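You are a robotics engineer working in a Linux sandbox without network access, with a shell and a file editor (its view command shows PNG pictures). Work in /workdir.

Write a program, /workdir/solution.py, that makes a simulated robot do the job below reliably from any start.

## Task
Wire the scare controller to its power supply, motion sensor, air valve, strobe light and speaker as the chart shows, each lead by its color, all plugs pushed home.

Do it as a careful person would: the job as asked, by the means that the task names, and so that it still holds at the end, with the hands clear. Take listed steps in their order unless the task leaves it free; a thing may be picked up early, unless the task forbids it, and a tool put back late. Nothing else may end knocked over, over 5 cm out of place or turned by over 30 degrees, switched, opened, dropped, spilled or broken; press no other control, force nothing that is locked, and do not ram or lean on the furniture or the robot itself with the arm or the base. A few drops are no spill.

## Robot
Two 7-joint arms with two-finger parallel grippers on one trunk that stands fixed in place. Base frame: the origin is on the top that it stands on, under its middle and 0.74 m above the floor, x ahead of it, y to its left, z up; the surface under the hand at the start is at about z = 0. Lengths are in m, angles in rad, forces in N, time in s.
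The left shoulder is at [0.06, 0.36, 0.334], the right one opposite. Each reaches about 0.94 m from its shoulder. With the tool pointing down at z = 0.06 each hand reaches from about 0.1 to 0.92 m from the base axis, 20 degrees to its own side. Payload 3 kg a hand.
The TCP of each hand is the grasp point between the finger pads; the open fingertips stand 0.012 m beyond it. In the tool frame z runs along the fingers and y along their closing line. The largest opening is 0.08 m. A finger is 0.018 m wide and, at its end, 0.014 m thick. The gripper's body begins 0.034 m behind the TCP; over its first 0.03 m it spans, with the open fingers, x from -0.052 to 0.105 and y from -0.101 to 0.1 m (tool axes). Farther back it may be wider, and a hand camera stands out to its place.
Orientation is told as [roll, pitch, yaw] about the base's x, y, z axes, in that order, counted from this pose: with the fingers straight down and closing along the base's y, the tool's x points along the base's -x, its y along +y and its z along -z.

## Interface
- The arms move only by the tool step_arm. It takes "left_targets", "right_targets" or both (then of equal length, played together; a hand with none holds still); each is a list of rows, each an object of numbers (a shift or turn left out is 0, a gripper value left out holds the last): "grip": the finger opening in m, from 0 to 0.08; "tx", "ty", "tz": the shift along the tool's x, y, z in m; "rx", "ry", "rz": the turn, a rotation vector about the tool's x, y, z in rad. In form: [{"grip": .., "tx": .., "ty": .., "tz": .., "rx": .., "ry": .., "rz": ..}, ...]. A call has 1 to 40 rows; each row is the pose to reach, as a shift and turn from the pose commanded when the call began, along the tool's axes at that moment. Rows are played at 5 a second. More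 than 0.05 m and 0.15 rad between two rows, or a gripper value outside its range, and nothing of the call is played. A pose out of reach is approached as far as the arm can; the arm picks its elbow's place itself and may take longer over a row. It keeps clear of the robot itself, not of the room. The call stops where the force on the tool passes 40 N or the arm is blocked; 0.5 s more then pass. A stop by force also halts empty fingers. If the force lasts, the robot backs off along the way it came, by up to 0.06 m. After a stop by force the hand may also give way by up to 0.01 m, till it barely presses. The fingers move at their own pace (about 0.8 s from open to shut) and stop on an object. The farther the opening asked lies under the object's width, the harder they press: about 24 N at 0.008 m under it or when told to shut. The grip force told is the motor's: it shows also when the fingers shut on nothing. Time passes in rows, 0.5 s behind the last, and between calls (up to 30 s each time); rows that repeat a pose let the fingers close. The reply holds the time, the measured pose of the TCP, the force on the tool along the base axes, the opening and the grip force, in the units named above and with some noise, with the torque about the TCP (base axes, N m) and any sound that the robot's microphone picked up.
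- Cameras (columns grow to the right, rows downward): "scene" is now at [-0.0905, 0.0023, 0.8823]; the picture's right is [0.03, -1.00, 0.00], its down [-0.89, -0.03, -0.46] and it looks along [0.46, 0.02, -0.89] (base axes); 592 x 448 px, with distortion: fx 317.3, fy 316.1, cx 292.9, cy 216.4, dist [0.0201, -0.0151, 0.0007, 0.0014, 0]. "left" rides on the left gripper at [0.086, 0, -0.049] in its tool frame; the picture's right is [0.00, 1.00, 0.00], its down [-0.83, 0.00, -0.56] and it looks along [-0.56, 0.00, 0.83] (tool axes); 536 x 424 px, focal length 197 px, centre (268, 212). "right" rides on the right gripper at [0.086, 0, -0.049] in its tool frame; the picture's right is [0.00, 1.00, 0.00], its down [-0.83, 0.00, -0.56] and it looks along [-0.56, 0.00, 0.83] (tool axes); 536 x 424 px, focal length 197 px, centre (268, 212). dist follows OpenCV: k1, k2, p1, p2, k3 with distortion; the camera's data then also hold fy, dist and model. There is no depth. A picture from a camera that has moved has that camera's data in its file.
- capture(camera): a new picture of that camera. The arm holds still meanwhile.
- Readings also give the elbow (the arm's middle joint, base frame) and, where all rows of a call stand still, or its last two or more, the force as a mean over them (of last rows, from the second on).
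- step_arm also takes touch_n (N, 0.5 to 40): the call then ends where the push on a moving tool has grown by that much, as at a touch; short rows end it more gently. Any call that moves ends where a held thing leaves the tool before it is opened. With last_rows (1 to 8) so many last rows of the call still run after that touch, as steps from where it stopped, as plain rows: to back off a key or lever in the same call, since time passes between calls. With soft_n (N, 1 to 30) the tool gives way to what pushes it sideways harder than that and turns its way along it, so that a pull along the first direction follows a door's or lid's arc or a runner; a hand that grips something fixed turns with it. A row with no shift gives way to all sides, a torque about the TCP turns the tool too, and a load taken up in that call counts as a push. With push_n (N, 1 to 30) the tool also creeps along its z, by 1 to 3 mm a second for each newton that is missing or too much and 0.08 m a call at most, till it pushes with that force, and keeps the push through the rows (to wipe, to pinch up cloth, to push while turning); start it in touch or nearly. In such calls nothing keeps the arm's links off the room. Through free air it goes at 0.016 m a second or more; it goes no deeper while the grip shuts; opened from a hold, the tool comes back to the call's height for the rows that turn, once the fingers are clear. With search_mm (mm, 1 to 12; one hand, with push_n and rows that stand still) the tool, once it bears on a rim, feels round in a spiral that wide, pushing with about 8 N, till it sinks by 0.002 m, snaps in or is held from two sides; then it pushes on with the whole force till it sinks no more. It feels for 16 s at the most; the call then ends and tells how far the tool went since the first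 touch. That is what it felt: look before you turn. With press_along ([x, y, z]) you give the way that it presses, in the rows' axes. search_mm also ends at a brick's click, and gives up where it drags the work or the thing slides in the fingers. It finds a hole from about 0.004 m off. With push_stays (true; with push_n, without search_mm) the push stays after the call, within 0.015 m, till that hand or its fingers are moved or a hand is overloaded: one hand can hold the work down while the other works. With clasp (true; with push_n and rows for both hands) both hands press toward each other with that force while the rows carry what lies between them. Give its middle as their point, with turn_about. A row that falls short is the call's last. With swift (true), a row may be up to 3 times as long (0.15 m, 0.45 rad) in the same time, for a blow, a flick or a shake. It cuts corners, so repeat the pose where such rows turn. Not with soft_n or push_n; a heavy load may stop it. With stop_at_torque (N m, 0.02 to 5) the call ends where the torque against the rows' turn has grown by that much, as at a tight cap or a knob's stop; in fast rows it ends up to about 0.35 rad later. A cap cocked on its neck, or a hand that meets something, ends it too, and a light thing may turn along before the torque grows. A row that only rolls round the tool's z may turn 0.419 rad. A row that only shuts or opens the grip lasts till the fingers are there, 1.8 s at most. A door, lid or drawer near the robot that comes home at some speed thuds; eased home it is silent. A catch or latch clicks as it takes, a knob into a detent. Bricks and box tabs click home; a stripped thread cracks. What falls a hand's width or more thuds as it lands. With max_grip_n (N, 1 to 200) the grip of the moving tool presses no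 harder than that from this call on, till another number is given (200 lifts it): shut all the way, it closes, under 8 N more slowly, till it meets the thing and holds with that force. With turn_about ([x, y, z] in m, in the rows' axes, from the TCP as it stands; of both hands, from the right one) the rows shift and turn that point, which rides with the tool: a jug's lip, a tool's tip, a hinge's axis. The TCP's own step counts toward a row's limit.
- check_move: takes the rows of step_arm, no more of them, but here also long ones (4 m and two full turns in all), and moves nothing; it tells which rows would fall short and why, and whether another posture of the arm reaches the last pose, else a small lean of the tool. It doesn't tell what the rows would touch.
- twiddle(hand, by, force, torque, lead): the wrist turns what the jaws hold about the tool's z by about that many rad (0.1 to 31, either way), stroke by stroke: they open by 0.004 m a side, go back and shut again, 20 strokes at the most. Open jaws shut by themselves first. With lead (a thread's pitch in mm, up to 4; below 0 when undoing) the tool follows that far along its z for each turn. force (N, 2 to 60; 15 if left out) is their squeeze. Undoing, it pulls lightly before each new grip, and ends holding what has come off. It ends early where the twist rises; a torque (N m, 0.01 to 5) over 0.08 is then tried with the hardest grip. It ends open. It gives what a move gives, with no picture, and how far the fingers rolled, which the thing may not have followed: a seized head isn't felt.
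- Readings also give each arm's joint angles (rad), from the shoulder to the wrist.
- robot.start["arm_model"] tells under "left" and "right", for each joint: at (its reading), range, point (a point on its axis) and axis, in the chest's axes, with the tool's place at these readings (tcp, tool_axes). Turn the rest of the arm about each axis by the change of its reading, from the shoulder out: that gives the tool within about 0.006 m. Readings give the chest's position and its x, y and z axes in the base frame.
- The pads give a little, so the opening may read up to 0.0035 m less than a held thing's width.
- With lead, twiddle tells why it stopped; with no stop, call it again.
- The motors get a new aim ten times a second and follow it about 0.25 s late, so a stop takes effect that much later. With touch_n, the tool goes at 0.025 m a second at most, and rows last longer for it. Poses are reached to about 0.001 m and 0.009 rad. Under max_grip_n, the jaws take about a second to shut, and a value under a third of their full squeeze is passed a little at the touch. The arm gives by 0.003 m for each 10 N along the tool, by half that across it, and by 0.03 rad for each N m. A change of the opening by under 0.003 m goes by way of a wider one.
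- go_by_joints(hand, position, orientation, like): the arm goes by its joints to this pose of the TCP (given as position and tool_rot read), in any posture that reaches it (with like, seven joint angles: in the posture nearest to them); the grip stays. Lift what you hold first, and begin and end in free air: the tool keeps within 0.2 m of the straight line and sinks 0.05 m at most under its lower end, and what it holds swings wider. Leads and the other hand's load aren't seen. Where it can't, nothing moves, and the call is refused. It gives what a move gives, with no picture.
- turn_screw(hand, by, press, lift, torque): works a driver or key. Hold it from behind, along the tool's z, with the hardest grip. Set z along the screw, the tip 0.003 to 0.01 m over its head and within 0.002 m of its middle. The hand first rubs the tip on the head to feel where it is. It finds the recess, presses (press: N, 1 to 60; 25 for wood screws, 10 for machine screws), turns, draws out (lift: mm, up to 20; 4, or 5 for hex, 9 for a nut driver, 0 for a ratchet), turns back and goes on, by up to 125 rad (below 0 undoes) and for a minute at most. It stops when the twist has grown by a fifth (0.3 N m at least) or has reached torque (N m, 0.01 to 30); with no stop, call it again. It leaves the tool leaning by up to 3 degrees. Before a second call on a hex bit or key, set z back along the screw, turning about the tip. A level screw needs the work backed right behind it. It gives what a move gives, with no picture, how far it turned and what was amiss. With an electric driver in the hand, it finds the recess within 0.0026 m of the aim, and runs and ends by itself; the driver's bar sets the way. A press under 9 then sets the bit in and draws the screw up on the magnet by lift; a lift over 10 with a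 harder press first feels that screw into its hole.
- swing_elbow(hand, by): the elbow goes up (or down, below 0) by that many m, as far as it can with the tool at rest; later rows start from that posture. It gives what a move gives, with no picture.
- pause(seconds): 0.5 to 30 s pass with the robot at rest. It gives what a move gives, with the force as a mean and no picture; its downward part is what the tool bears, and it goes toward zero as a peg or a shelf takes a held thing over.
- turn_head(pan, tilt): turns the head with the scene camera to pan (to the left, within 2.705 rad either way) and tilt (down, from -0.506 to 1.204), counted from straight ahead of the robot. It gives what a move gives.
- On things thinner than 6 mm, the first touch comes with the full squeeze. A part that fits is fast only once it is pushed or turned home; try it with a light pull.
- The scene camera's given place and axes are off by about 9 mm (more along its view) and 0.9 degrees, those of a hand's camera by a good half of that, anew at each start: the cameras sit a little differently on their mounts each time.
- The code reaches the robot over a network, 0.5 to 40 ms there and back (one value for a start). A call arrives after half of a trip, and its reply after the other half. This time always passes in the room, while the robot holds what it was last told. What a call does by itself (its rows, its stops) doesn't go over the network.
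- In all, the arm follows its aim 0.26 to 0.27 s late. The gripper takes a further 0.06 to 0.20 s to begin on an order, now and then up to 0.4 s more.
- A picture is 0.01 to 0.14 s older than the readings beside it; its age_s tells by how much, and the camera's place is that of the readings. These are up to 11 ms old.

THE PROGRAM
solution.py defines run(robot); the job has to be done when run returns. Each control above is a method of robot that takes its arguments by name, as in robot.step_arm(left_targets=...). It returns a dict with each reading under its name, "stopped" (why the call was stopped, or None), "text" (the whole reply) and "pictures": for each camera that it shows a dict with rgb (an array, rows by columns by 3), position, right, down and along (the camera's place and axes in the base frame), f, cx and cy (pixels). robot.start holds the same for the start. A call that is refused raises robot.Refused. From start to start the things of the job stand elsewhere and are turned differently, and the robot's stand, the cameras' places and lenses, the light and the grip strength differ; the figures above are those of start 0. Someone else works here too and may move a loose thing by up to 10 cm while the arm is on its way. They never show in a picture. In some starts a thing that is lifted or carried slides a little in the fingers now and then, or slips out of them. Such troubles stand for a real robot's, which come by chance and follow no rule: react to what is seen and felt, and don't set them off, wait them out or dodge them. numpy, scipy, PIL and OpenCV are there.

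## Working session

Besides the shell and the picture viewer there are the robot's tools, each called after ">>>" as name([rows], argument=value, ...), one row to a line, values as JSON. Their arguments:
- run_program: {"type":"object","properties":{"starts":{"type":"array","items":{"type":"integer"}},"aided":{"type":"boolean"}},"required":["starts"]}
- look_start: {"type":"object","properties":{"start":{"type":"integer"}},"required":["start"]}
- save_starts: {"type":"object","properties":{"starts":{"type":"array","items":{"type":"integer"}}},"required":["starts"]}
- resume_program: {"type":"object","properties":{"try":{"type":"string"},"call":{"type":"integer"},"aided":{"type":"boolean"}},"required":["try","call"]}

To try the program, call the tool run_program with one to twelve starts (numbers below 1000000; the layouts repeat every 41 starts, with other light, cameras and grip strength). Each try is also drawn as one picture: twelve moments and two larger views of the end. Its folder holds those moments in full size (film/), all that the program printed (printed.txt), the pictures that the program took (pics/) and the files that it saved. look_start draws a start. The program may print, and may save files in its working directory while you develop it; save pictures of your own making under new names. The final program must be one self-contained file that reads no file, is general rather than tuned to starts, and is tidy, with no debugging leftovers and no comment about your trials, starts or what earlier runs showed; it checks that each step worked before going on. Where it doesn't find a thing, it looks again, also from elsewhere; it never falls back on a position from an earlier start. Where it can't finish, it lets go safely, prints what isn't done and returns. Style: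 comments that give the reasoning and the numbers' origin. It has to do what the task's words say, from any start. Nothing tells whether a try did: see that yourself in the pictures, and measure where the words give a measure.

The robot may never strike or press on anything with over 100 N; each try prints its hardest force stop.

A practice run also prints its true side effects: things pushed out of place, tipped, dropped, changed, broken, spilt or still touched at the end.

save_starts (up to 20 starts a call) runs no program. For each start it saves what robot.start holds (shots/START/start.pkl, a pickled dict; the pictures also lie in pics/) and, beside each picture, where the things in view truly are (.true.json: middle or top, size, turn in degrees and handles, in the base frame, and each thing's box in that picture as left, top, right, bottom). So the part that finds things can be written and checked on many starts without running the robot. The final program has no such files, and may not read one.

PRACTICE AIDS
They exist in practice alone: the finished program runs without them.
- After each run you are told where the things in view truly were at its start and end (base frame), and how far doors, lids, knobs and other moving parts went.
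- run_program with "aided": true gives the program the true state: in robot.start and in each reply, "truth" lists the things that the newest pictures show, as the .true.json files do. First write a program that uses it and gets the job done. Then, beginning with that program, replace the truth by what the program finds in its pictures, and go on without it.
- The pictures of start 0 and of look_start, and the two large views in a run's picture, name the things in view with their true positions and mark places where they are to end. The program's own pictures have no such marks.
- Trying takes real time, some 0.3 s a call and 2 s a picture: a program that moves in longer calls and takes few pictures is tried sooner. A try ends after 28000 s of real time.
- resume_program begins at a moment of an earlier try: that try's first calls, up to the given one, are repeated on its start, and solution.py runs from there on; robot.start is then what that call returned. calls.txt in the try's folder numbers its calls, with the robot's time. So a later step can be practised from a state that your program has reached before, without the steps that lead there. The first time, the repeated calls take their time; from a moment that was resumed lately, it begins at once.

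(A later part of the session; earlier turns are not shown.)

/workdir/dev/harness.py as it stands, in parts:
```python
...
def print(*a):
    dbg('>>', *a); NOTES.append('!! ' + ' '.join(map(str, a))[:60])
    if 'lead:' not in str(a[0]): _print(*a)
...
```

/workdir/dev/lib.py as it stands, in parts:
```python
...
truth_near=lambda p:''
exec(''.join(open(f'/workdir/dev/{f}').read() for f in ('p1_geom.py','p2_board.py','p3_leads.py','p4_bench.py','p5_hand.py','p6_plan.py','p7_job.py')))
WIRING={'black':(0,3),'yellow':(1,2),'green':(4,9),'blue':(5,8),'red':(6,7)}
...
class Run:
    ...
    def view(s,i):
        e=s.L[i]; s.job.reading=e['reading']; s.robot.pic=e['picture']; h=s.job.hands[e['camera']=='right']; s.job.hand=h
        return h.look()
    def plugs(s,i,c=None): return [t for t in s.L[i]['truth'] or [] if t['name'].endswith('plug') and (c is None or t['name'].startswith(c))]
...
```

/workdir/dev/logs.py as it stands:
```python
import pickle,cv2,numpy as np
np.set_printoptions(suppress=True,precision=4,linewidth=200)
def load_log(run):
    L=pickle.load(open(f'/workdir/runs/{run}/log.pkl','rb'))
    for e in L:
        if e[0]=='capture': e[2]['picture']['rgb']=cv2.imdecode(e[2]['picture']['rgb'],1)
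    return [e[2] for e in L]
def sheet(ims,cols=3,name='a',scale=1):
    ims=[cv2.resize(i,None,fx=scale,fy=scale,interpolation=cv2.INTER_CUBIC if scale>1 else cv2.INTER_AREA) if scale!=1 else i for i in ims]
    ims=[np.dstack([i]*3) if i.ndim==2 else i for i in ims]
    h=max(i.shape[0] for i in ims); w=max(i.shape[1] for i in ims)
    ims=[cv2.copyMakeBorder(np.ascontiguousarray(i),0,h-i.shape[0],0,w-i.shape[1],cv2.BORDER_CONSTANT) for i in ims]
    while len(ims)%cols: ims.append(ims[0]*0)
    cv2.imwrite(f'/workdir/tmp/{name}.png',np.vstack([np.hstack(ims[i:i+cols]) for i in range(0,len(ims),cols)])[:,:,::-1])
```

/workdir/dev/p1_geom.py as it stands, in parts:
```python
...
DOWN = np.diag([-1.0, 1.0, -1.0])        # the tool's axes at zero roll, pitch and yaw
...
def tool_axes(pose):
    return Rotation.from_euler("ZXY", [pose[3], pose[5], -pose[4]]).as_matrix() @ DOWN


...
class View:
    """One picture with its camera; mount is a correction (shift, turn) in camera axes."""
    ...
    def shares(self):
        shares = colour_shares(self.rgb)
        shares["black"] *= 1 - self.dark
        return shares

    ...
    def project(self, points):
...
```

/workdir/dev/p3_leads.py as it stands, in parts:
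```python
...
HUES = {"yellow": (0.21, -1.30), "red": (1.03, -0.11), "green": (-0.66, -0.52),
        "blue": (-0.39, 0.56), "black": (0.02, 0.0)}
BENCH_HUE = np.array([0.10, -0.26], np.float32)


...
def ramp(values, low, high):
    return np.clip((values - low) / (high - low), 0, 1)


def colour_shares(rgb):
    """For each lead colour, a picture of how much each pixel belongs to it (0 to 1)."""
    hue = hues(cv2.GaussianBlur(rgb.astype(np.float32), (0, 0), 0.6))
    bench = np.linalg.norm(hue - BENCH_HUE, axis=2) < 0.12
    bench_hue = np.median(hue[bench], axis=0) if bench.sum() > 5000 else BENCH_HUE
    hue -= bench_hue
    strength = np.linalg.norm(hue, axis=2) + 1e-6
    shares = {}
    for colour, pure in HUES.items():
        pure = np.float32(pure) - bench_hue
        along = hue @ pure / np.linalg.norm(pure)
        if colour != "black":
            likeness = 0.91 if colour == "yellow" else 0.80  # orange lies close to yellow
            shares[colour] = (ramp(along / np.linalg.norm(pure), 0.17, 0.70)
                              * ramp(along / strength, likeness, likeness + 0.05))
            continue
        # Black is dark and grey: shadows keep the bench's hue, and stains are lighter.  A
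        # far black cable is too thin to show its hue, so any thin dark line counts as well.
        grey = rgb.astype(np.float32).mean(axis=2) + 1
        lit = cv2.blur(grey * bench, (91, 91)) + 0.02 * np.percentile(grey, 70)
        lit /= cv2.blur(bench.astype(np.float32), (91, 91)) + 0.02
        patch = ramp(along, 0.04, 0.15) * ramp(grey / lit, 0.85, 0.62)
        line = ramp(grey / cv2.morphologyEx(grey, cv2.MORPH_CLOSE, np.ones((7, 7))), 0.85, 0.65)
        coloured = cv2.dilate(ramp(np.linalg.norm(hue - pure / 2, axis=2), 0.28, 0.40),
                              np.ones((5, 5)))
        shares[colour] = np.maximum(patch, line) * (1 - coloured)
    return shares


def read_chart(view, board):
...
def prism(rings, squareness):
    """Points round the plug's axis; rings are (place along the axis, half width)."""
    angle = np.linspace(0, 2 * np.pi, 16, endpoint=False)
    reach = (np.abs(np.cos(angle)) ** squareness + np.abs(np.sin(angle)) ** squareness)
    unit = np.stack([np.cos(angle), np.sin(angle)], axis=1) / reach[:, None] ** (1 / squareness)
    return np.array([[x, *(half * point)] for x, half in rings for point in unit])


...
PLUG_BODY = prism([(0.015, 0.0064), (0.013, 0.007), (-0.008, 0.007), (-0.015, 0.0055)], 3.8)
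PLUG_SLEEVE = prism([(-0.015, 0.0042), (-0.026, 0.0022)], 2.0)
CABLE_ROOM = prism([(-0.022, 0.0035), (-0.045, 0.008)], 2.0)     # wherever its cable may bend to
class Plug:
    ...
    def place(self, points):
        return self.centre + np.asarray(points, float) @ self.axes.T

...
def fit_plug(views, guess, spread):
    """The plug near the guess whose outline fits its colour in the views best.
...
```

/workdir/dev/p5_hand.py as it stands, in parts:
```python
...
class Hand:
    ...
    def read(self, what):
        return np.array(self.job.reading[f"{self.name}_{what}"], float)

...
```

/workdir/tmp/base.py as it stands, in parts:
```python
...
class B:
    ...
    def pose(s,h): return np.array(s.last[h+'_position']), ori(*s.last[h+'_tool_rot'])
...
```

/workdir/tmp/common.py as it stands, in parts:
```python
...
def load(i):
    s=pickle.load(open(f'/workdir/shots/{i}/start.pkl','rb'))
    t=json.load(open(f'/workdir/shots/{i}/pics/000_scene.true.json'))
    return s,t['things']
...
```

```bash
cd /workdir/dev; mkdir -p old4; cp p*.py old4/; python3 - <<'E'
s=open('p3_leads.py').read()
old=s[s.index("        patch = ramp(along, 0.04"):s.index("    return shares\n")]
new='''        patch = ramp(along, 0.04, 0.15) * ramp(grey / lit, 0.85, 0.62)
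        line = ramp(grey / cv2.morphologyEx(grey, cv2.MORPH_CLOSE, np.ones((7, 7))), 0.85, 0.65)
        tint = np.linalg.norm(hue - pure / 2, axis=2)
        coloured = cv2.dilate(ramp(tint, 0.28, 0.40), np.ones((5, 5)))
        # A glossy black plug mirrors the orange controller: the very dark may be tinted more.
        deep = ramp(grey / lit, 0.5, 0.38) * ramp(tint, 0.65, 0.5)
        shares[colour] = np.maximum(np.maximum(patch, line) * (1 - coloured), DEEP * deep)
'''
s=s.replace(old,new).replace("BENCH_HUE = ","DEEP = 1\nBENCH_HUE = ",1)
open('p3_leads.py','w').write(s)
E
cat > t20.py <<'E'
from lib import *
import lib
ims=[]
for r in (0,3,5,16,20,24):
    R=Run(f'012_start{r}'); txt=R.txt; step=''
    for i,l in enumerate(txt):
        if l.startswith('== step'): step=l
        if l.startswith('held') and 'black' in step:
            k=int(re.search(r'picture (\d+)',txt[i-1]).group(1))
            c0=np.array(re.search(r'\[([^\]]*)\]',l).group(1).split(),float); tip=np.radians(float(l.split(']')[1].split()[0]))
            col=[]
            for deep in (0,1):
                lib.DEEP=deep
                v=R.view(k); hand=R.job.hand; pose=hand.pose; axes=tool_axes(pose)
                guess=Plug('black',pose[:3]+axes@(c0*[1,0,1]),axes@Rotation.from_euler('y',tip).as_matrix()@DOWN)
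                p=fit_plug([v],guess,(0.002,0.0005,0.003,0.2,0.12,0.02))
                t=min(R.plugs(k,'black'),key=lambda t:np.linalg.norm(t['centre']-p.centre))
                print(r,k,deep,'prior',((guess.centre-t['centre'])@p.axes*1000).round(1),'err',((p.centre-t['centre'])@p.axes*1000).round(1),'tilt true',180-t['tilt'] if t['tilt']<90 else t['tilt'],'prior %.0f seen %.0f m%.2f'%(90-np.degrees(np.arcsin(guess.axes[2,0])),90-np.degrees(np.arcsin(p.axes[2,0])),p.match))
                c=np.s_[225:345,218:318]
                if not deep: col.append(np.clip(v.rgb[c]*1.6,0,255).astype(np.uint8))
                col.append(np.dstack([np.uint8(v.shares['black'][c]*255)]*3))
            ims.append(np.vstack(col))
sheet(ims,8,'a',1.5)
E
python3 t20.py
```

```text
0 43 0 prior [1.  0.6 0.5] err [1.4 0.4 0.2] tilt true 133 prior 140 seen 141 m0.94
0 43 1 prior [1.  0.6 0.5] err [1.2 0.8 0.2] tilt true 133 prior 140 seen 138 m0.97
0 75 0 prior [1.8 0.3 0.2] err [ 3.6  0.  -4. ] tilt true 133 prior 135 seen 145 m0.80
0 75 1 prior [ 1.8  0.3 -0.2] err [ 1.6  0.1 -1. ] tilt true 133 prior 135 seen 132 m0.95
0 76 0 prior [ 3.7 -0.2 -2.2] err [ 3.6 -0.5 -3.1] tilt true 130 prior 148 seen 150 m0.59
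0 76 1 prior [ 3.3 -0.2 -2.6] err [ 3.8 -0.3  2.4] tilt true 130 prior 148 seen 142 m0.90
3 74 0 prior [1.9 0.3 0. ] err [2.1 0.5 0.3] tilt true 134 prior 136 seen 140 m0.95
3 74 1 prior [ 1.9  0.3 -0.1] err [ 1.9  0.4 -0.4] tilt true 134 prior 136 seen 137 m0.96
3 81 0 prior [ 1.3 -0.1  0.9] err [ 1.2 -0.3 -2.6] tilt true 137 prior 143 seen 148 m0.60
3 81 1 prior [ 1.4 -0.1  0.8] err [1.3 0.2 0.3] tilt true 137 prior 143 seen 145 m0.82
5 66 0 prior [ 1.4 -0.4 -0.1] err [ 1.8 -0.4 -0.1] tilt true 133 prior 131 seen 137 m0.96
5 66 1 prior [ 1.4 -0.4 -0.2] err [ 1.9 -0.4 -1.3] tilt true 133 prior 131 seen 131 m0.97
5 71 0 prior [-0.5  0.4  0.4] err [ 0.4  0.1 -1.4] tilt true 133 prior 136 seen 142 m0.86
5 71 1 prior [-0.5  0.4  0.5] err [-0.6  0.1  0.1] tilt true 133 prior 136 seen 135 m0.97
5 72 0 prior [ 0.5  0.1 -0.4] err [ 1.9  0.  -2.4] tilt true 137 prior 142 seen 154 m0.00
5 72 1 prior [ 0.4  0.1 -0.5] err [0.5 0.1 0.7] tilt true 137 prior 142 seen 142 m0.97
16 81 0 prior [-2.9  0.2 -0. ] err [-4.   0.3 -0. ] tilt true 133 prior 134 seen 133 m0.91
16 81 1 prior [-2.9  0.2 -0. ] err [-4.2  0.3  0. ] tilt true 133 prior 134 seen 133 m0.91
16 82 0 prior [-1.9 -0.7  3.8] err [-1.7 -0.5  1.5] tilt true 162 prior 134 seen 151 m0.92
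16 82 1 prior [-1.9 -0.7  3.8] err [-1.7 -0.5  1.5] tilt true 162 prior 134 seen 151 m0.92
16 87 0 prior [ 0.6 -0.   0. ] err [ 1.7 -0.6  0.7] tilt true 134 prior 132 seen 140 m0.86
16 87 1 prior [ 0.6 -0.  -0.1] err [ 0.8 -0.1  0. ] tilt true 134 prior 132 seen 135 m0.95
20 51 0 prior [-1.   0.4  0.7] err [-1.2  0.2  0.1] tilt true 131 prior 134 seen 136 m0.92
20 51 1 prior [-1.   0.4  0.8] err [-1.1  0.5  0.9] tilt true 131 prior 134 seen 132 m0.98
20 56 0 prior [-0.6  0.1  0.1] err [-0.3  0.2  0.8] tilt true 133 prior 133 seen 135 m0.97
20 56 1 prior [-0.6  0.1  0.1] err [-0.3  0.2  0.7] tilt true 133 prior 133 seen 135 m0.97
24 101 0 prior [ 1.8 -0.   0.5] err [ 1.8 -0.1 -0.5] tilt true 131 prior 134 seen 136 m0.96
24 101 1 prior [ 1.8 -0.   0.5] err [ 1.7 -0.  -0.5] tilt true 131 prior 134 seen 134 m0.97
24 106 0 prior [ 0.7  0.4 -0.2] err [ 2.1  0.1 -3.3] tilt true 133 prior 133 seen 143 m0.86
24 106 1 prior [ 0.7  0.4 -0.3] err [ 0.8  0.  -0.5] tilt true 133 prior 133 seen 133 m0.97
24 107 0 prior [ 2.7  0.  -2.1] err [ 3.4 -0.  -2.5] tilt true 138 prior 142 seen 151 m0.50
24 107 1 prior [ 2.2  0.1 -2.6] err [ 2.4 -0.1 -0.1] tilt true 138 prior 142 seen 139 m0.96
```

View /workdir/tmp/a.png

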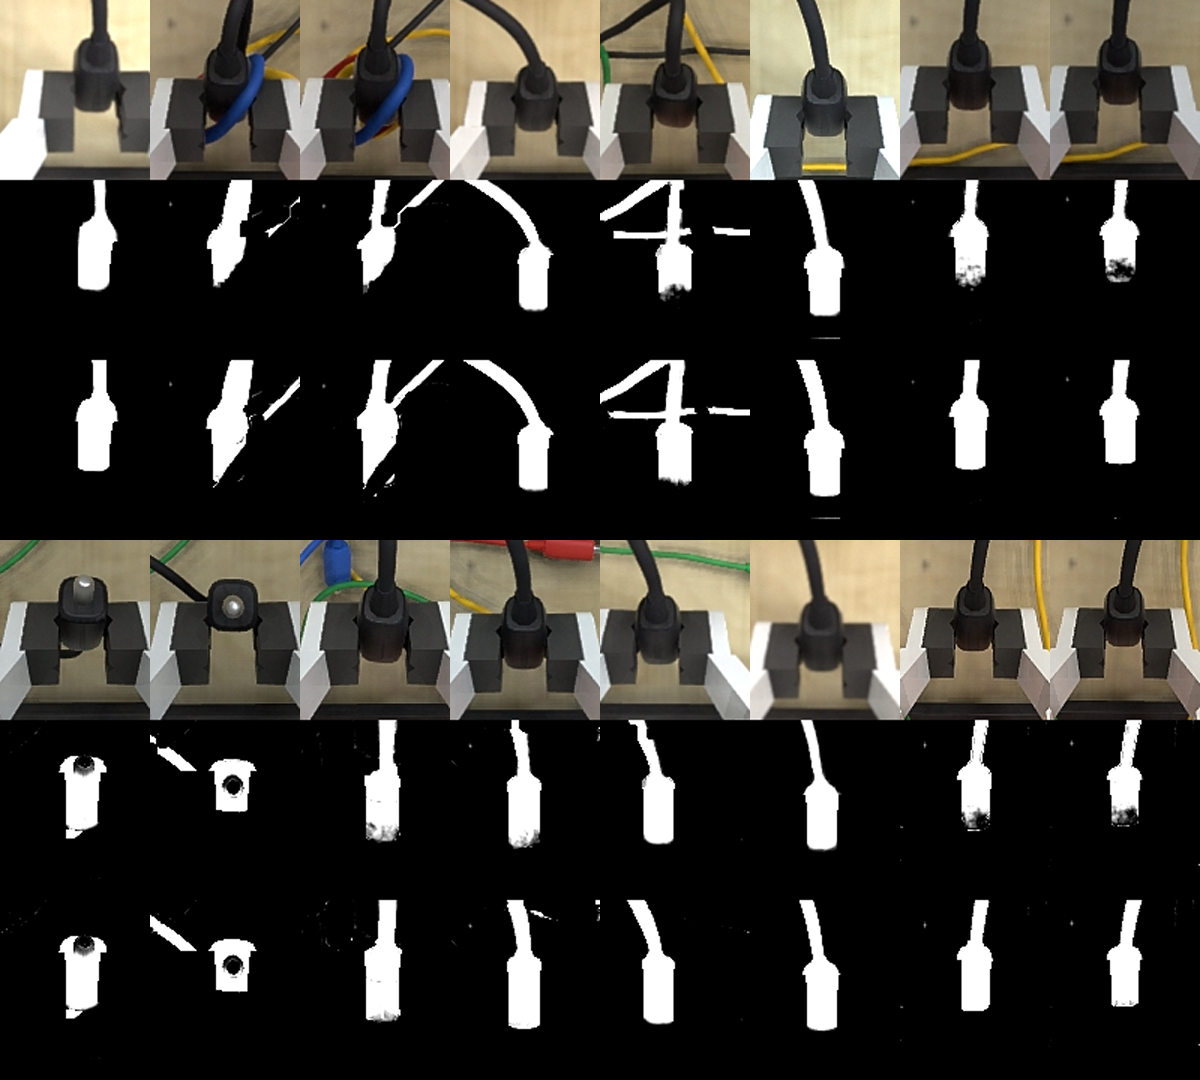

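```bash
cd /workdir/dev; sed -i 's/^DEEP = 1$//; s/DEEP \* deep/deep/' p3_leads.py; python3 - <<'E'
s=open('p3_leads.py').read().replace('"black": (0.02, 0.0)}\n\n','"black": (0.02, 0.0)}\n');open('p3_leads.py','w').write(s)
E
grep -n -E "picture (7[5-9]|8[0-2]) |option black|step.*black" ../runs/012_start16/log.txt | cut -c1-200; cat > t21.py <<'E'
from lib import *
R=Run('012_start16')
ims=[R.view(i).rgb for i in (77,78,79,80)]
sheet(ims,2,'a',1.3)
print(R.plugs(78,'black'))
E
python3 t21.py
```

```text
406:    #318 picture 75 right
408:    #320 picture 76 right
415:    #324 picture 77 right
417:    #326 picture 78 right
418:option black 0 [ 0.2586 -0.0381  0.0069] -73 m0.78 c0.00 (np.float64(0.62), 'across', 'left', None)
419:option black 3 [ 0.3179 -0.5104  0.0071] -86 m0.83 c0.00 (np.float64(3.01), 'cable', 'left', array([ 0.2884, -0.3001,  0.0125, -1.4316,  0.    ,  0.    ]))
420:== step 479.1 black 0 across left in 0.62
426:    #332 picture 79 left
429:    #334 picture 80 left
436:    #340 picture 81 left
447:    #348 picture 82 left
462:option black 0 [0.3164 0.2224 0.0071] -128 m0.63 c0.00 (np.float64(1.12), 'across', 'right', None)
463:option black 3 [ 0.3159 -0.1878  0.007 ] -106 m0.83 c0.00 (np.float64(0.27), 'across', 'left', None)
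464:== step 548.4 black 3 across left in 0.27
494:option black 0 [ 0.4311 -0.0219  0.007 ] 0 m0.69 c0.00 None
[{'name': 'black plug', 'centre': [0.259, -0.039, 0.007], 'size': [0.014, 0.014, 0.05], 'yaw': 17.0, 'tilt': 90, 'foot_top_z': [0.0, 0.014]}, {'name': 'black plug', 'centre': [0.318, -0.509, 0.007], 'size': [0.014, 0.014, 0.05], 'yaw': -176.0, 'tilt': 90, 'foot_top_z': [0.0, 0.015]}]
```

View /workdir/tmp/a.png

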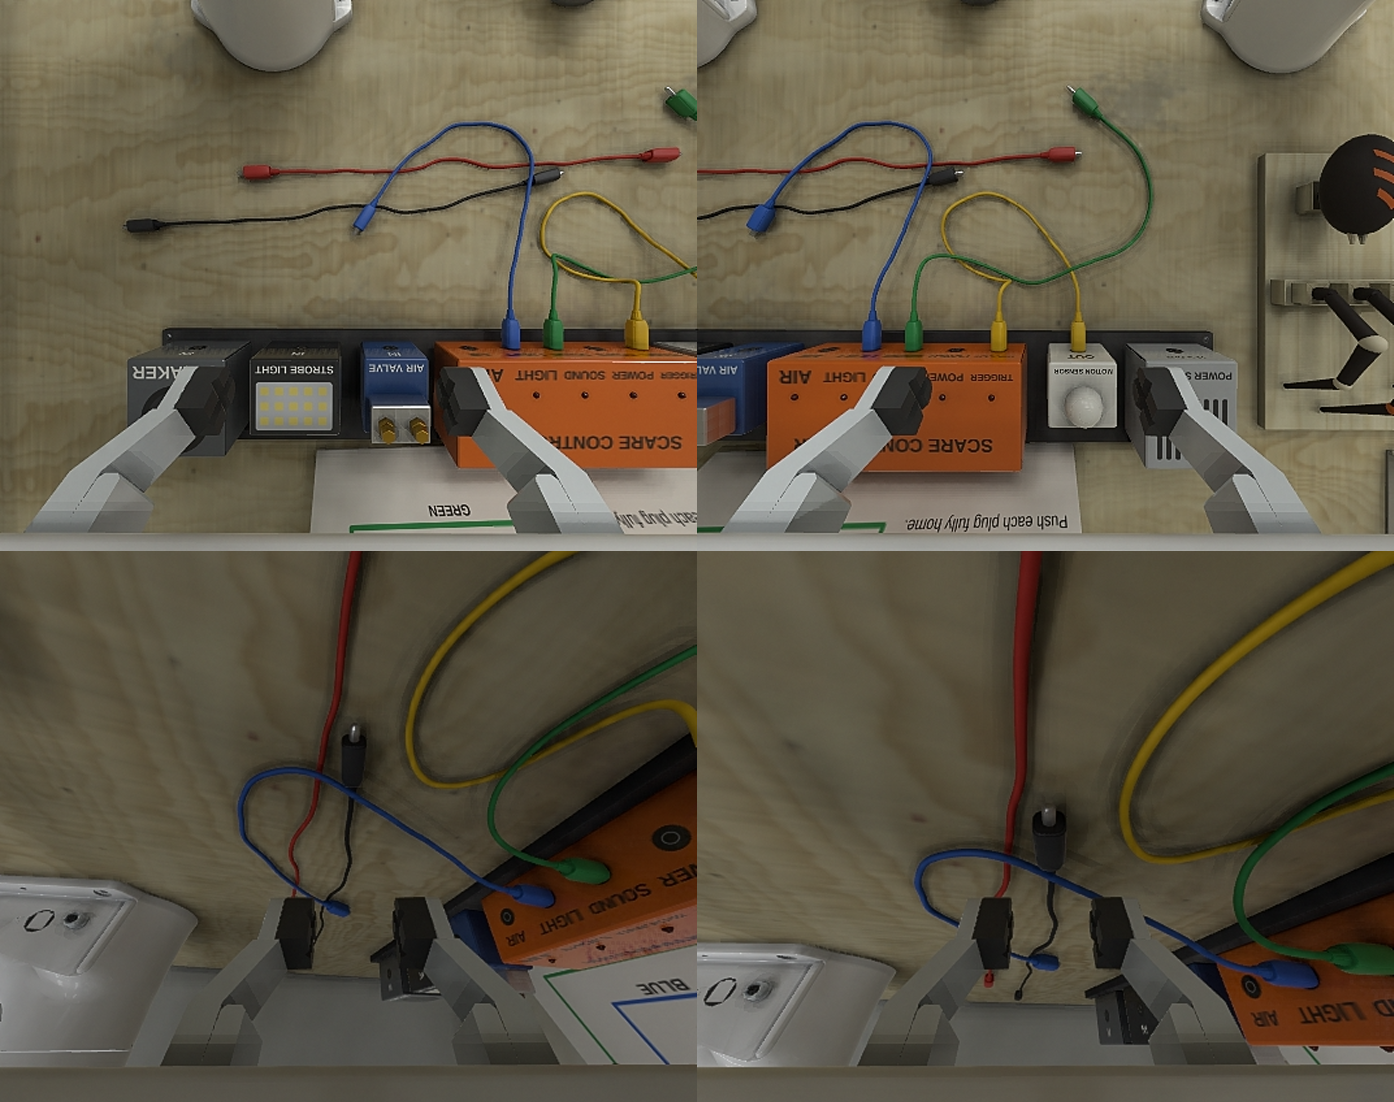

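```bash
cd /workdir/runs; grep -h -E "^held|slipped|searched|^== step" 012_start24/log.txt | cut -c1-230 | grep -B2 -A1 -E "slipped|False" | head -60; for r in 3 20; do grep -h -E "^held|slipped|searched|^== step" 012_start$r/log.txt | cut -c1-230 | grep -B2 -A1 -E "slipped"; done; awk '/== step.*green 4 across right/{f=1} f{print; n++} n>32{exit}' 012_start24/log.txt | cut -c1-330
```

```text
== step 76.7 yellow 1 across right in 0.06
held [-0.001   0.0009  0.0098] 13.646456575002386 prior ERR [-1.6  0.2 -0.6] tilt 46/133 yaw -178.0 seen ERR [-1.2  0.1 -1.5] tilt 46/138 yaw -178.0 m0.90
== slipped
== searched [ 1.0052 -0.5467  0.8111] True
== step 110.9 yellow 2 across left in 0.11
held [-0.0011  0.0008  0.0083] 17.041863739283986 prior ERR [-0.2  0.6  0.1] tilt 49/136 yaw 0.0 seen ERR [-0.2  0.5  0.6] tilt 49/135 yaw 0.0 m0.96
== searched [ 4.7833 -0.3559  1.3145] False
held [-0.0011  0.      0.0083] 17.041863739283983 prior ERR [-0.7 -0.4 -0.5] tilt 47/136 yaw 0.0 seen ERR [-0.6 -0.5 -0.1] tilt 47/136 yaw 0.0 m0.96
--
== step 304.8 green 9 across left in 0.52
held [-0.0004  0.0014  0.0108] 13.377391398559931 prior ERR [-1.5  0.4 -1. ] tilt 50/132 yaw 4.0 seen ERR [-1.  0.  1.] tilt 50/131 yaw 4.0 m0.97
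== slipped
== searched [ 0.3942 -0.2435 -1.0303] True
--
== step 363.8 green 4 across right in 0.71
held [0.0009 0.0007 0.013 ] 20.766096568739865 prior ERR [0.  0.2 0.4] tilt 42/139 yaw -180.0 seen ERR [ 0.3  0.  -0.3] tilt 42/144 yaw -180.0 m0.87
== slipped
== searched [10.9515 -5.2562 -3.8863] False
held [ 0.0009 -0.0002  0.0136] 25.676312430976814 prior ERR [ 1.1 -0.2 -2.4] tilt 58/144 yaw 180.0 seen ERR [ 1.3 -0.2  2. ] tilt 58/140 yaw 180.0 m0.96
== slipped
== searched [ 6.6931 -0.3079  5.3831] False
== step 448.6 green 4 along right move 1.61
--
== step 680.9 black 3 across left in 0.36
held [0.0004 0.0007 0.0117] 14.054674648252915 prior ERR [ 0.7  0.4 -0.3] tilt 47/133 yaw 0.0 seen ERR [ 2.2  0.1 -3.5] tilt 47/143 yaw 0.0 m0.86
== slipped
== searched [ 1.2453 -0.0065  6.357 ] False
held [ 0.0004 -0.0002  0.0153] 24.26060763177056 prior ERR [ 2.4  0.1 -2.5] tilt 42/142 yaw 0.0 seen ERR [ 3.4 -0.  -2.3] tilt 42/152 yaw 0.0 m0.26
== step 408.9 green 4 across right in 0.62
held [0.0001 0.0003 0.0118] 14.220494277722064 prior ERR [-1.8  0.3 -1.4] tilt 53/133 yaw -180.0 seen ERR [-1.9  0.5  0.2] tilt 53/129 yaw -180.0 m0.97
== slipped
== searched [ 0.9004 -0.1138 -0.9399] True
== step 522.4 red 6 across right in 0.17
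held [-0.0003  0.0009  0.0123] 16.63812482967203 prior ERR [-0.6 -0.  -0.1] tilt 50/135 yaw -149.0 seen ERR [-0.   0.4  1.5] tilt 50/132 yaw -149.0 m0.96
== slipped
== searched [ 0.6166 -0.916  -0.4721] True
== step 363.8 green 4 across right in 0.71
Grasp(hand=<<run_path>.Hand object at 0x7f0ea3faead0>, kind='across', turn=0.0, lean=0.35, opening=0.028, low=0.0045, aside=0.0, cost=0.20999999999999996) 1.2722927177698877 0.0
    #259 l t=367.6 [0.4998, 0.3291, 0.549] [0.0, 0.003, 0.0] F [-0.1, 1.0, -0.2] w 0.0797    J [0.065, -0.337, 0.005, 1.871, 0.002, 1.613, 0.07]
    #260 r t=369.4 [0.4193, -0.06, 0.2996] [-0.002, 0.0, -0.002] F [-0.7, 0.4, 0.1] w 0.0797    J [0.654, -0.197, 0.04, 2.381, 0.009, 0.96, 0.689]
    #262 r t=372.5 [0.3177, 0.0442, 0.1099] [-0.002, -0.351, 1.274] F [-0.5, 0.2, -0.7] w 0.0283    
    #263 picture 64 right
aim 1 [0.3192 0.0496 0.0075] [73.1325 -0.2217] m0.92 c0.00 ERR [-0.8  1.1  0.4] tilt 90/90 yaw -18.0
    #264 r t=374.0 [0.3174, 0.0452, 0.0507] [0.0, -0.351, 1.272] F [0.2, -1.0, 0.4] w 0.0283    
    #265 picture 65 right
aim 2 [0.3193 0.0503 0.0068] [73.1919 -0.6549] m0.91 c0.00 ERR [-0.1  1.1 -0.2] tilt 90/91 yaw -18.0
    #266 r t=374.8 [0.3187, 0.046, 0.0356] [0.0, -0.351, 1.281] F [0.4, 1.5, 0.5] w 0.0283    
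    #267 r t=376.8 [0.3189, 0.0467, 0.0196] [-0.002, -0.351, 1.281] F [-0.1, 1.0, -0.1] w 0.0283 {'touch_n': 4.0}   
    #268 r t=377.9 [0.3189, 0.0467, 0.0195] [-0.002, -0.351, 1.281] F [0.6, 0.3, -0.7] w 0.0134    
    #269 r t=379.2 [0.3134, 0.0326, 0.1044] [0.003, -0.349, 1.279] F [-0.4, 0.5, 0.5] w 0.0134    
    #270 r t=382.6 [0.342, 0.0442, 0.1057] [0.0, 0.498, 0.0] F [0.7, -0.4, -0.8] w 0.0134    
    #271 picture 66 right
held [0.0009 0.0007 0.013 ] 20.766096568739865 prior ERR [0.  0.2 0.4] tilt 42/139 yaw -180.0 seen ERR [ 0.3  0.  -0.3] tilt 42/144 yaw -180.0 m0.87
== slipped
    #272 r t=385.4 [0.4009, 0.045, 0.0543] [-0.003, -0.445, 0.003] F [0.6, 0.0, 0.8] w 0.0134    
    #273 r t=386.1 [0.4097, 0.044, 0.0539] [0.005, -0.445, -0.009] F [-0.5, 0.2, -0.9] w 0.0134    
    #274 r t=388.1 [0.4177, 0.0453, 0.0543] [0.0, -0.45, -0.002] F [-1.2, 1.0, -0.5] w 0.0134 {'touch_n': 5.0} stopped in row 7 (right hand): the force on the tool changed by as much as was asked; the commanded pose now l  
pushed [12.8515 -0.6562  0.3137] False
    #275 r t=405.2 [0.4196, 0.0499, 0.0585] [0.0, -0.447, 0.009] F [-7.0, 1.5, -1.6] w 0.0134 {'push_n': 15.0, 'search_mm': 6.0}  the right tool went since the first touch: [0.0016, 0.0043, 0.0043] 
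== searched [10.9515 -5.2562 -3.8863] False
    #276 r t=406.3 [0.4141, 0.043, 0.0558] [0.002, -0.45, -0.007] F [-0.6, 0.1, 0.3] w 0.0134    
    #277 r t=407.4 [0.4128, 0.0426, 0.1049] [0.0, -0.45, -0.007] F [0.0, -0.1, -0.8] w 0.0134    
    #278 r t=409.8 [0.3408, 0.0458, 0.1049] [0.004, 0.499, 0.003] F [0.4, 0.2, 0.6] w 0.0133    
    #279 picture 67 right
held [ 0.0009 -0.0002  0.0136] 25.676312430976814 prior ERR [ 1.1 -0.2 -2.4] tilt 58/144 yaw 180.0 seen ERR [ 1.3 -0.2  2. ] tilt 58/140 yaw 180.0 m0.96
== slipped
    #280 r t=412.4 [0.4017, 0.0441, 0.0502] [-0.009, -0.365, -0.002] F [0.1, 0.4, 0.3] w 0.0133    
    #281 r t=413.1 [0.4113, 0.0442, 0.0501] [0.005, -0.368, -0.002] F [-0.7, 0.4, -0.1] w 0.0133    
    #282 r t=415.2 [0.4198, 0.0452, 0.0519] [0.005, -0.368, 0.002] F [-1.0, -0.1, -0.1] w 0.0133 {'touch_n': 5.0} stopped in row 8 (right hand): the force on the tool changed by as much as was asked; the commanded pose now l  
```

```bash
cd /workdir/dev; cat > t22.py <<'E'
from lib import *
import pickle
rows=[];keep=[]
for name in [f'012_start{r}' for r in (0,3,5,16,20,24)]+['011_start0','011_start5','011_start20']:
    R=Run(name); txt=R.txt; step=''; first=True
    for i,l in enumerate(txt):
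        if l.startswith('== step'): step=l; first=True
        if l.startswith('held') and first:
            first=False
            colour=step.split()[3]
            k=int(re.search(r'picture (\d+)',txt[i-1]).group(1))
            c0=np.array(re.search(r'\[([^\]]*)\]',l).group(1).split(),float); tip=np.radians(float(l.split(']')[1].split()[0]))
            v=R.view(k); hand=R.job.hand; pose=hand.pose; axes=tool_axes(pose)
            guess=Plug(colour,pose[:3]+axes@(c0*[1,0,1]),axes@Rotation.from_euler('y',tip).as_matrix()@DOWN)
            p=fit_plug([v],guess,(0.002,0.0005,0.003,0.2,0.12,0.02))
            t=min(R.plugs(k,colour),key=lambda t:np.linalg.norm(t['centre']-p.centre))
            tt=np.radians(90-(180-t['tilt']))  # pitch (negative down)
            if t['tilt']>90: tt=np.radians(90-t['tilt'])
            ax=np.array([np.cos(tt),0,np.sin(tt)]); up=np.array([-np.sin(tt),0,np.cos(tt)])
            c=np.array(t['centre'])-0.002*(colour in('yellow','green'))*ax
            L=0.015+(0.012 if colour in('yellow','green') else 0.009)
            e=[((q.place([L,0,0])-(c+L*ax))@up*1000, np.degrees(np.arcsin(q.axes[2,0])-tt)) for q in (guess,p)]
            rows.append([*e[0],*e[1],p.match,p.covered,c0[2]*1000])
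            keep.append((name,k,colour,v.picture,hand.mount,v.dark,v.pads,guess.centre,guess.axes,c,tt))
            print(name,k,colour,np.round(rows[-1],2))
a=np.array(rows); g=(abs(a[:,0])<6)&(a[:,5]<0.1)
print(g.sum(),'prior',a[g,:2].mean(0),a[g,:2].std(0),'seen',a[g,2:4].mean(0),a[g,2:4].std(0))
for w in (0,.25,.5,.75,1):
    m=(1-w)*a[g,:2]+w*a[g,2:4]; print(w,np.sqrt((m**2).mean(0)),abs(m).max(0))
pickle.dump(keep,open('/workdir/tmp/held.pkl','wb'))
E
python3 t22.py
```

```text
012_start0 20 blue [-0.29 -0.49 -0.03 -0.12  0.97  0.   11.6 ]
012_start0 29 blue [-0.52 -2.16 -1.25 -3.45  0.96  0.   12.7 ]
012_start0 38 yellow [-1.89 -2.7  -3.19 -5.99  0.91  0.    7.6 ]
012_start0 43 black [-2.45 -6.73 -2.15 -5.34  0.97  0.   13.6 ]
012_start0 48 red [-0.35 -0.94 -0.07 -1.    0.97  0.    7.4 ]
012_start0 53 red [-1.45  3.74 -0.15 -0.76  0.96  0.   10.9 ]
012_start0 58 green [-0.88 -1.05 -0.59 -0.69  0.96  0.   11.4 ]
012_start0 63 green [-0.75 -0.98 -1.82 -3.52  0.95  0.   12.8 ]
012_start0 70 yellow [-2.42 -4.11 -0.89 -0.84  0.95  0.    9.4 ]
012_start0 75 black [-0.95 -1.77 -0.68  0.8   0.95  0.26 12.7 ]
012_start3 16 yellow [-0.14 -0.28 -2.36 -3.58  0.91  0.    7.9 ]
012_start3 29 blue [-0.71 -1.7   0.7  -0.24  0.97  0.    8.7 ]
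012_start3 38 blue [-0.46  0.66 -1.72 -2.7   0.93  0.   10.8 ]
012_start3 43 yellow [-0.05  0.77 -0.93 -1.32  0.95  0.    9.4 ]
012_start3 50 red [-0.09 -0.42 -0.99 -1.75  0.96  0.   11.7 ]
012_start3 59 red [ 0.01  1.23  0.31 -0.03  0.96  0.   12.3 ]
012_start3 64 green [-0.49 -0.37  0.04 -0.42  0.97  0.    9.9 ]
012_start3 69 green [-3.86 -6.1  -0.75 -2.42  0.97  0.   11.8 ]
012_start3 74 black [-1.14 -2.26 -1.68 -2.9   0.96  0.    9.9 ]
012_start3 81 black [-1.78 -5.73 -3.42 -8.49  0.82  0.   11.6 ]
012_start5 24 red [-0.36 -0.36 -0.2   0.18  0.97  0.    7.9 ]
012_start5 33 red [ 0.36 -0.23 -0.26 -0.81  0.95  0.    8.1 ]
012_start5 42 blue [-0.07 -0.94  0.32 -0.33  0.97  0.    9.8 ]
012_start5 51 blue [ 0.84 -0.79 -0.76 -0.72  0.95  0.   11.4 ]
012_start5 56 green [-0.09 -1.07  0.17 -1.06  0.97  0.    8.9 ]
012_start5 61 green [ 0.08  0.94 -1.43 -0.29  0.94  0.    8.8 ]
012_start5 66 black [ 0.47  1.5  -0.41  1.9   0.97  0.   13.5 ]
012_start5 71 black [-0.93 -3.47 -0.62 -1.85  0.97  0.   12.3 ]
012_start16 17 yellow [-0.16 -0.89 -0.65 -2.15  0.93  0.    9.4 ]
012_start16 26 yellow [-0.23 -0.57  0.56  0.96  0.97  0.   11.8 ]
012_start16 31 blue [-0.18  0.38 -0.11 -0.24  0.96  0.   12.1 ]
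012_start16 36 green [ 0.19  0.68 -0.47 -1.78  0.95  0.    8.6 ]
012_start16 81 black [-0.55 -1.19  0.19  0.49  0.91  0.   11.8 ]
012_start16 87 black [ 0.81  2.1  -0.39 -0.91  0.95  0.    8.  ]
012_start16 96 red [-1.06 -0.97 -0.12 -0.97  0.97  0.    8.8 ]
012_start16 101 red [ 0.09  0.03  0.48 -0.58  0.97  0.   11.5 ]
012_start20 23 blue [-0.78 -1.75  0.33  0.17  0.97  0.    8.7 ]
012_start20 32 blue [ 0.42 -0.23  0.78  1.07  0.97  0.   12.2 ]
012_start20 41 yellow [ 0.22  0.74 -0.63 -1.73  0.94  0.    9.6 ]
012_start20 46 yellow [-0.17  0.1  -0.1   0.08  0.92  0.    8.7 ]
012_start20 51 black [-0.32 -2.66  0.35 -1.48  0.98  0.    9.2 ]
012_start20 56 black [-0.03 -0.41 -0.   -1.65  0.97  0.    8.4 ]
012_start20 61 green [-0.29 -0.36  0.22 -0.81  0.97  0.   12.1 ]
012_start20 70 green [ 0.25 -0.48 -0.27 -1.46  0.96  0.   11.8 ]
012_start20 75 red [-0.58 -1.04 -0.31 -0.33  0.97  0.    7.5 ]
012_start20 84 red [-2.29 -5.46  0.62 -1.95  0.96  0.   12.3 ]
012_start24 24 yellow [-0.1   1.36 -3.37 -4.47  0.9   0.    9.8 ]
012_start24 29 yellow [-1.84 -4.52 -1.33 -4.51  0.96  0.    8.3 ]
012_start24 39 blue [0.07 0.1  0.14 0.34 0.97 0.   7.7 ]
012_start24 52 blue [ 0.03 -0.28  0.41 -0.46  0.97  0.   10.  ]
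012_start24 57 green [-1.97 -2.25  0.58 -1.09  0.97  0.   10.8 ]
012_start24 66 green [-0.21 -1.3  -3.04 -6.18  0.87  0.   13.  ]
012_start24 76 green [ 0.37 -0.84 -1.88 -2.76  0.93  0.    8.1 ]
012_start24 81 red [ 0.2   0.6  -0.98 -1.23  0.96  0.    9.3 ]
012_start24 92 red [-0.57  0.45 -0.54 -0.17  0.97  0.    8.8 ]
012_start24 101 black [-0.77 -2.78 -2.02 -3.49  0.97  0.    9.8 ]
012_start24 106 black [-0.24  0.07 -0.39  0.29  0.97  0.   11.7 ]Traceback (most recent call last):
  File "/workdir/dev/t22.py", line 5, in <module>
    R=Run(name); txt=R.txt; step=''; first=True
  File "/workdir/dev/lib.py", line 11, in __init__
    s.name=name; s.L=load_log(name); s.txt=open(f'/workdir/runs/{name}/log.txt').read().split('\n')
                     ~~~~~~~~^^^^^^
  File "/workdir/dev/logs.py", line 4, in load_log
    L=pickle.load(open(f'/workdir/runs/{run}/log.pkl','rb'))
                  ~~~~^^^^^^^^^^^^^^^^^^^^^^^^^^^^^^^^^^^^^
FileNotFoundError: [Errno 2] No such file or directory: '/workdir/runs/011_start0/log.pkl'
```

```bash
cd /workdir/dev; sed -i "s/+\['011_start0','011_start5','011_start20'\]//; s/^            print(name,k,colour,np.round(rows\[-1\],2))//" t22.py; python3 t22.py; cat > t23.py <<'E'
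from lib import *
K=pickle.load(open('/workdir/tmp/held.pkl','rb'))
ims=[]
for name,k,colour,pic,mount,dark,pads,gc,ga,c,tt in K:
    if (name[9:],k) not in [('0',38),('3',16),('3',38),('3',81),('24',24),('24',66),('24',76),('0',43),('24',101),('24',29),('5',61),('3',29)]: continue
    v=View(pic,mount); v.dark=dark; v.pads=pads
    p=fit_plug([v],Plug(colour,gc,ga),(0.002,0.0005,0.003,0.2,0.12,0.02))
    T=Plug(colour,c,Rotation.from_euler('y',-tt).as_matrix())
    x0,y0=228,240; S=4
    im=cv2.resize(np.clip(v.rgb[y0:y0+90,x0:x0+80]*1.4,0,255).astype(np.uint8),None,fx=S,fy=S,interpolation=cv2.INTER_CUBIC)
    sh=cv2.resize(np.dstack([np.uint8(v.shares[colour]*(255-100*v.pads))]*3)[y0:y0+90,x0:x0+80],None,fx=S,fy=S,interpolation=cv2.INTER_NEAREST)
    for q,col in ((p,(255,0,255)),(T,(0,255,255))):
        for part in (PLUG_BODY,PLUG_SLEEVE):
            h=cv2.convexHull(np.int32((v.project(q.place(part))-[x0,y0]+0.5)*S))
            cv2.polylines(sh,[h],True,col,1)
    ims.append(np.hstack([im,sh]))
sheet(ims,3,'a',0.8)
E
python3 t23.py
```

```text
56 prior [-0.5194 -0.9894] [0.8869 2.0003] seen [-0.6444 -1.5274] [1.0539 1.9381]
0 [1.0278 2.2317] [3.8563 6.7299]
0.25 [0.9398 2.1191] [3.0796 6.4163]
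0.5 [0.9507 2.1241] [2.598  7.1069]
0.75 [1.0574 2.2461] [3.0092 7.7976]
1 [1.2353 2.4676] [3.4204 8.4883]
```

View /workdir/tmp/a.png

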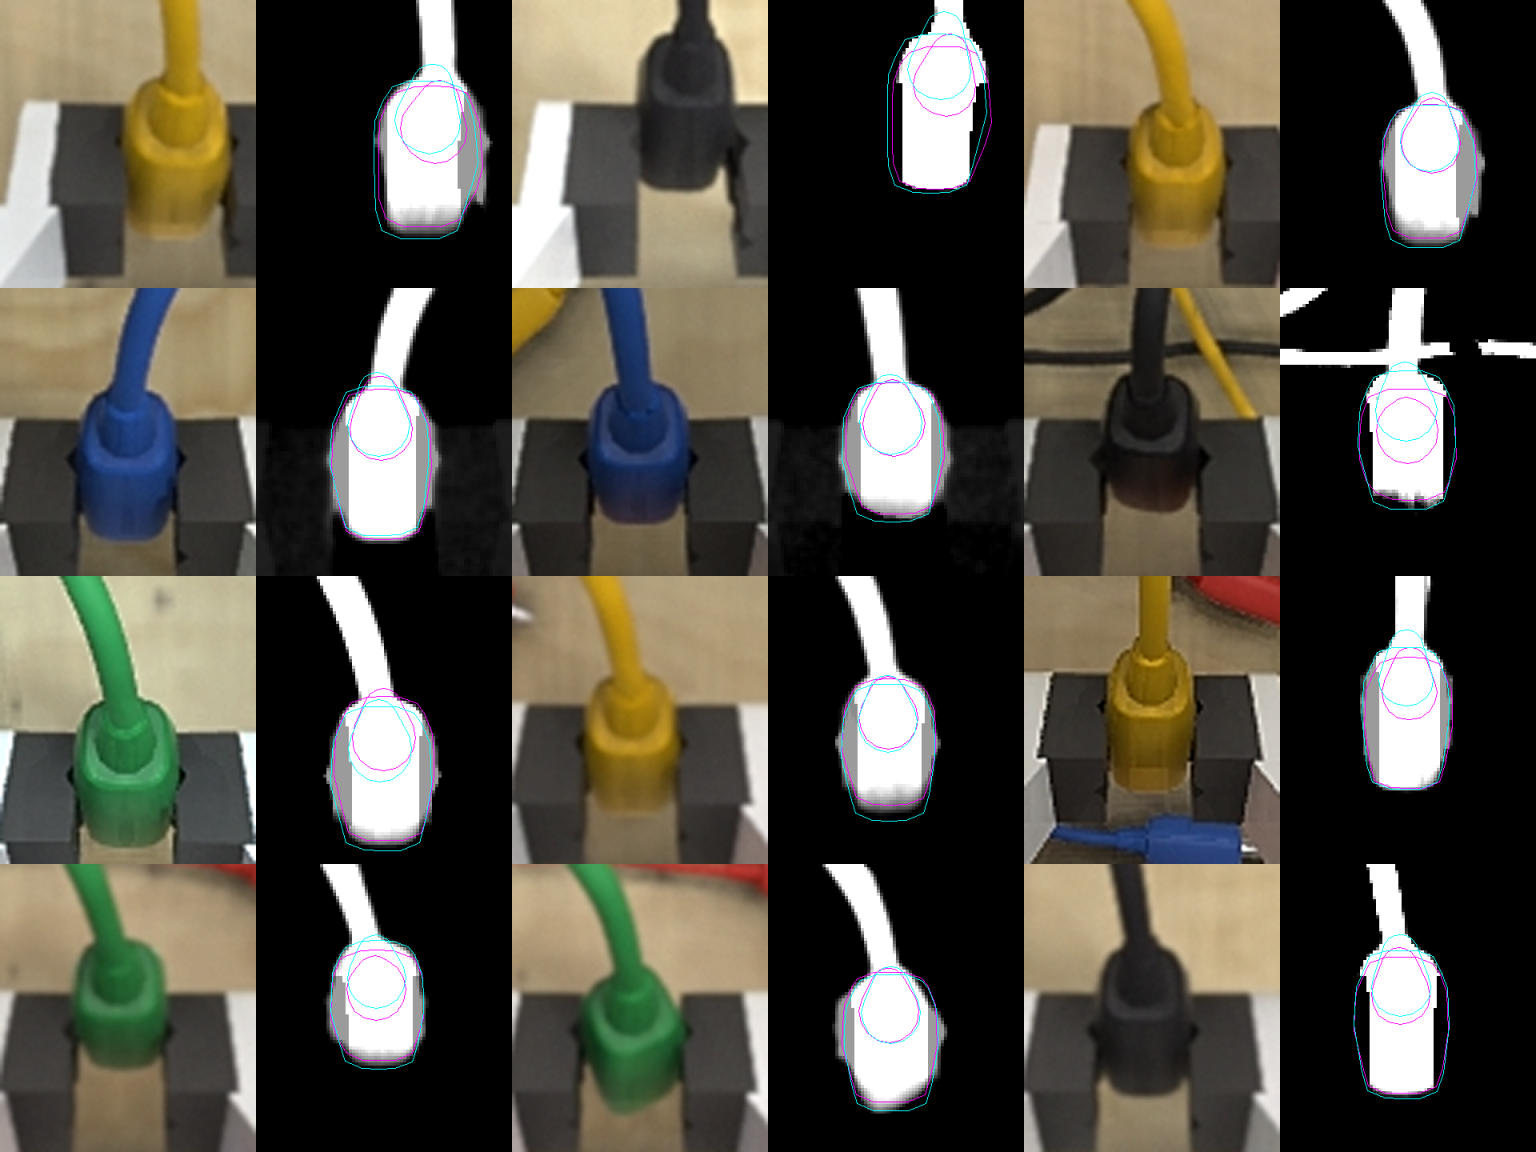

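```bash
cd /workdir/dev; cat > t24.py <<'E'
from lib import *
import lib
K=pickle.load(open('/workdir/tmp/held.pkl','rb'))
V=[]
for name,k,colour,pic,mount,dark,pads,gc,ga,c,tt in K:
    v=View(pic,mount); v.dark=dark; v.pads=pads; v.shares; v.raw=v.shares[colour].copy(); V.append(v)
room0=lib.CABLE_ROOM.copy()
def ev(label,boost,opening,room,spread=(0.002,0.0005,0.003,0.2,0.12,0.02)):
    rows=[]; lib.CABLE_ROOM=room
    for v,(name,k,colour,pic,mount,dark,pads,gc,ga,c,tt) in zip(V,K):
        if (name[9:],k) in [('0',75)]: continue
        own=v.raw
        if boost: own=ramp(own,*boost)
        if opening: own=cv2.morphologyEx(own.astype(np.float32),cv2.MORPH_OPEN,cv2.getStructuringElement(cv2.MORPH_RECT,(opening,1)))
        v.shares[colour]=own
        p=fit_plug([v],Plug(colour,gc,ga),spread)
        ax=np.array([np.cos(tt),0,np.sin(tt)]); up=np.array([-np.sin(tt),0,np.cos(tt)])
        L=0.015+(0.012 if colour in('yellow','green') else 0.009)
        rows.append([(p.place([L,0,0])-(c+L*ax))@up*1000, np.degrees(np.arcsin(p.axes[2,0])-tt),p.match])
    a=np.array(rows); print(label,'mean',a.mean(0),'sd',a.std(0),'min',a.min(0),'max',a.max(0)); return a
none=prism([(-0.020,0.001),(-0.022,0.001)],2.0)
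ev('base',None,0,room0)
ev('boost',(0.1,0.6),0,room0)
ev('boost2',(0.1,0.4),0,room0)
ev('open',None,17,none)
ev('open+boost',(0.1,0.6),17,none)
ev('open+boost2',(0.1,0.4),17,none)
ev('open15+boost2',(0.1,0.4),15,none)
mid=prism([(-0.022,0.003),(-0.034,0.0035)],2.0)
ev('mid+boost',(0.1,0.5),0,mid)
ev('mid+open+boost',(0.1,0.5),15,prism([(-0.022,0.003),(-0.028,0.003)],2.0))
E
python3 t24.py
```

```text
base mean [-0.6444 -1.5274  0.9532] sd [1.0539 1.9381 0.0284] min [-3.4204 -8.4883  0.8226] max [0.7833 1.8977 0.9819]
boost mean [-0.2804 -0.8697  0.9703] sd [0.9377 1.756  0.0128] min [-2.8794 -7.0277  0.9109] max [1.0007 2.7028 0.985 ]
boost2 mean [-0.0555 -0.447   0.9744] sd [0.9022 1.7454 0.0115] min [-2.6832 -6.9063  0.9125] max [1.1807 2.9752 0.9852]
open mean [-2.0344 -5.8645  0.928 ] sd [0.9391 1.8091 0.0115] min [ -4.475  -14.797    0.9013] max [-0.4901 -2.526   0.9508]
open+boost mean [-1.6639 -5.484   0.9372] sd [0.8411 1.7345 0.0108] min [ -4.0112 -13.7758   0.9118] max [-0.1586 -2.3576  0.9621]
open+boost2 mean [-1.4675 -5.2346  0.9372] sd [0.7828 1.6183 0.0128] min [ -3.5732 -12.1137   0.9079] max [ 0.0097 -2.1636  0.9652]
open15+boost2 mean [-1.1217 -4.4424  0.9379] sd [0.7744 1.5165 0.0134] min [ -3.5096 -11.9246   0.9047] max [ 0.331  -1.5815  0.9702]
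mid+boost mean [-0.1456 -0.5826  0.9722] sd [0.7914 1.0787 0.0099] min [-2.1659 -3.8028  0.9171] max [1.0934 1.9416 0.9874]
mid+open+boost mean [-0.6236 -1.4604  0.9709] sd [0.9221 1.7406 0.0069] min [ -3.4594 -11.4862   0.9523] max [0.6483 0.9352 0.9819]
```

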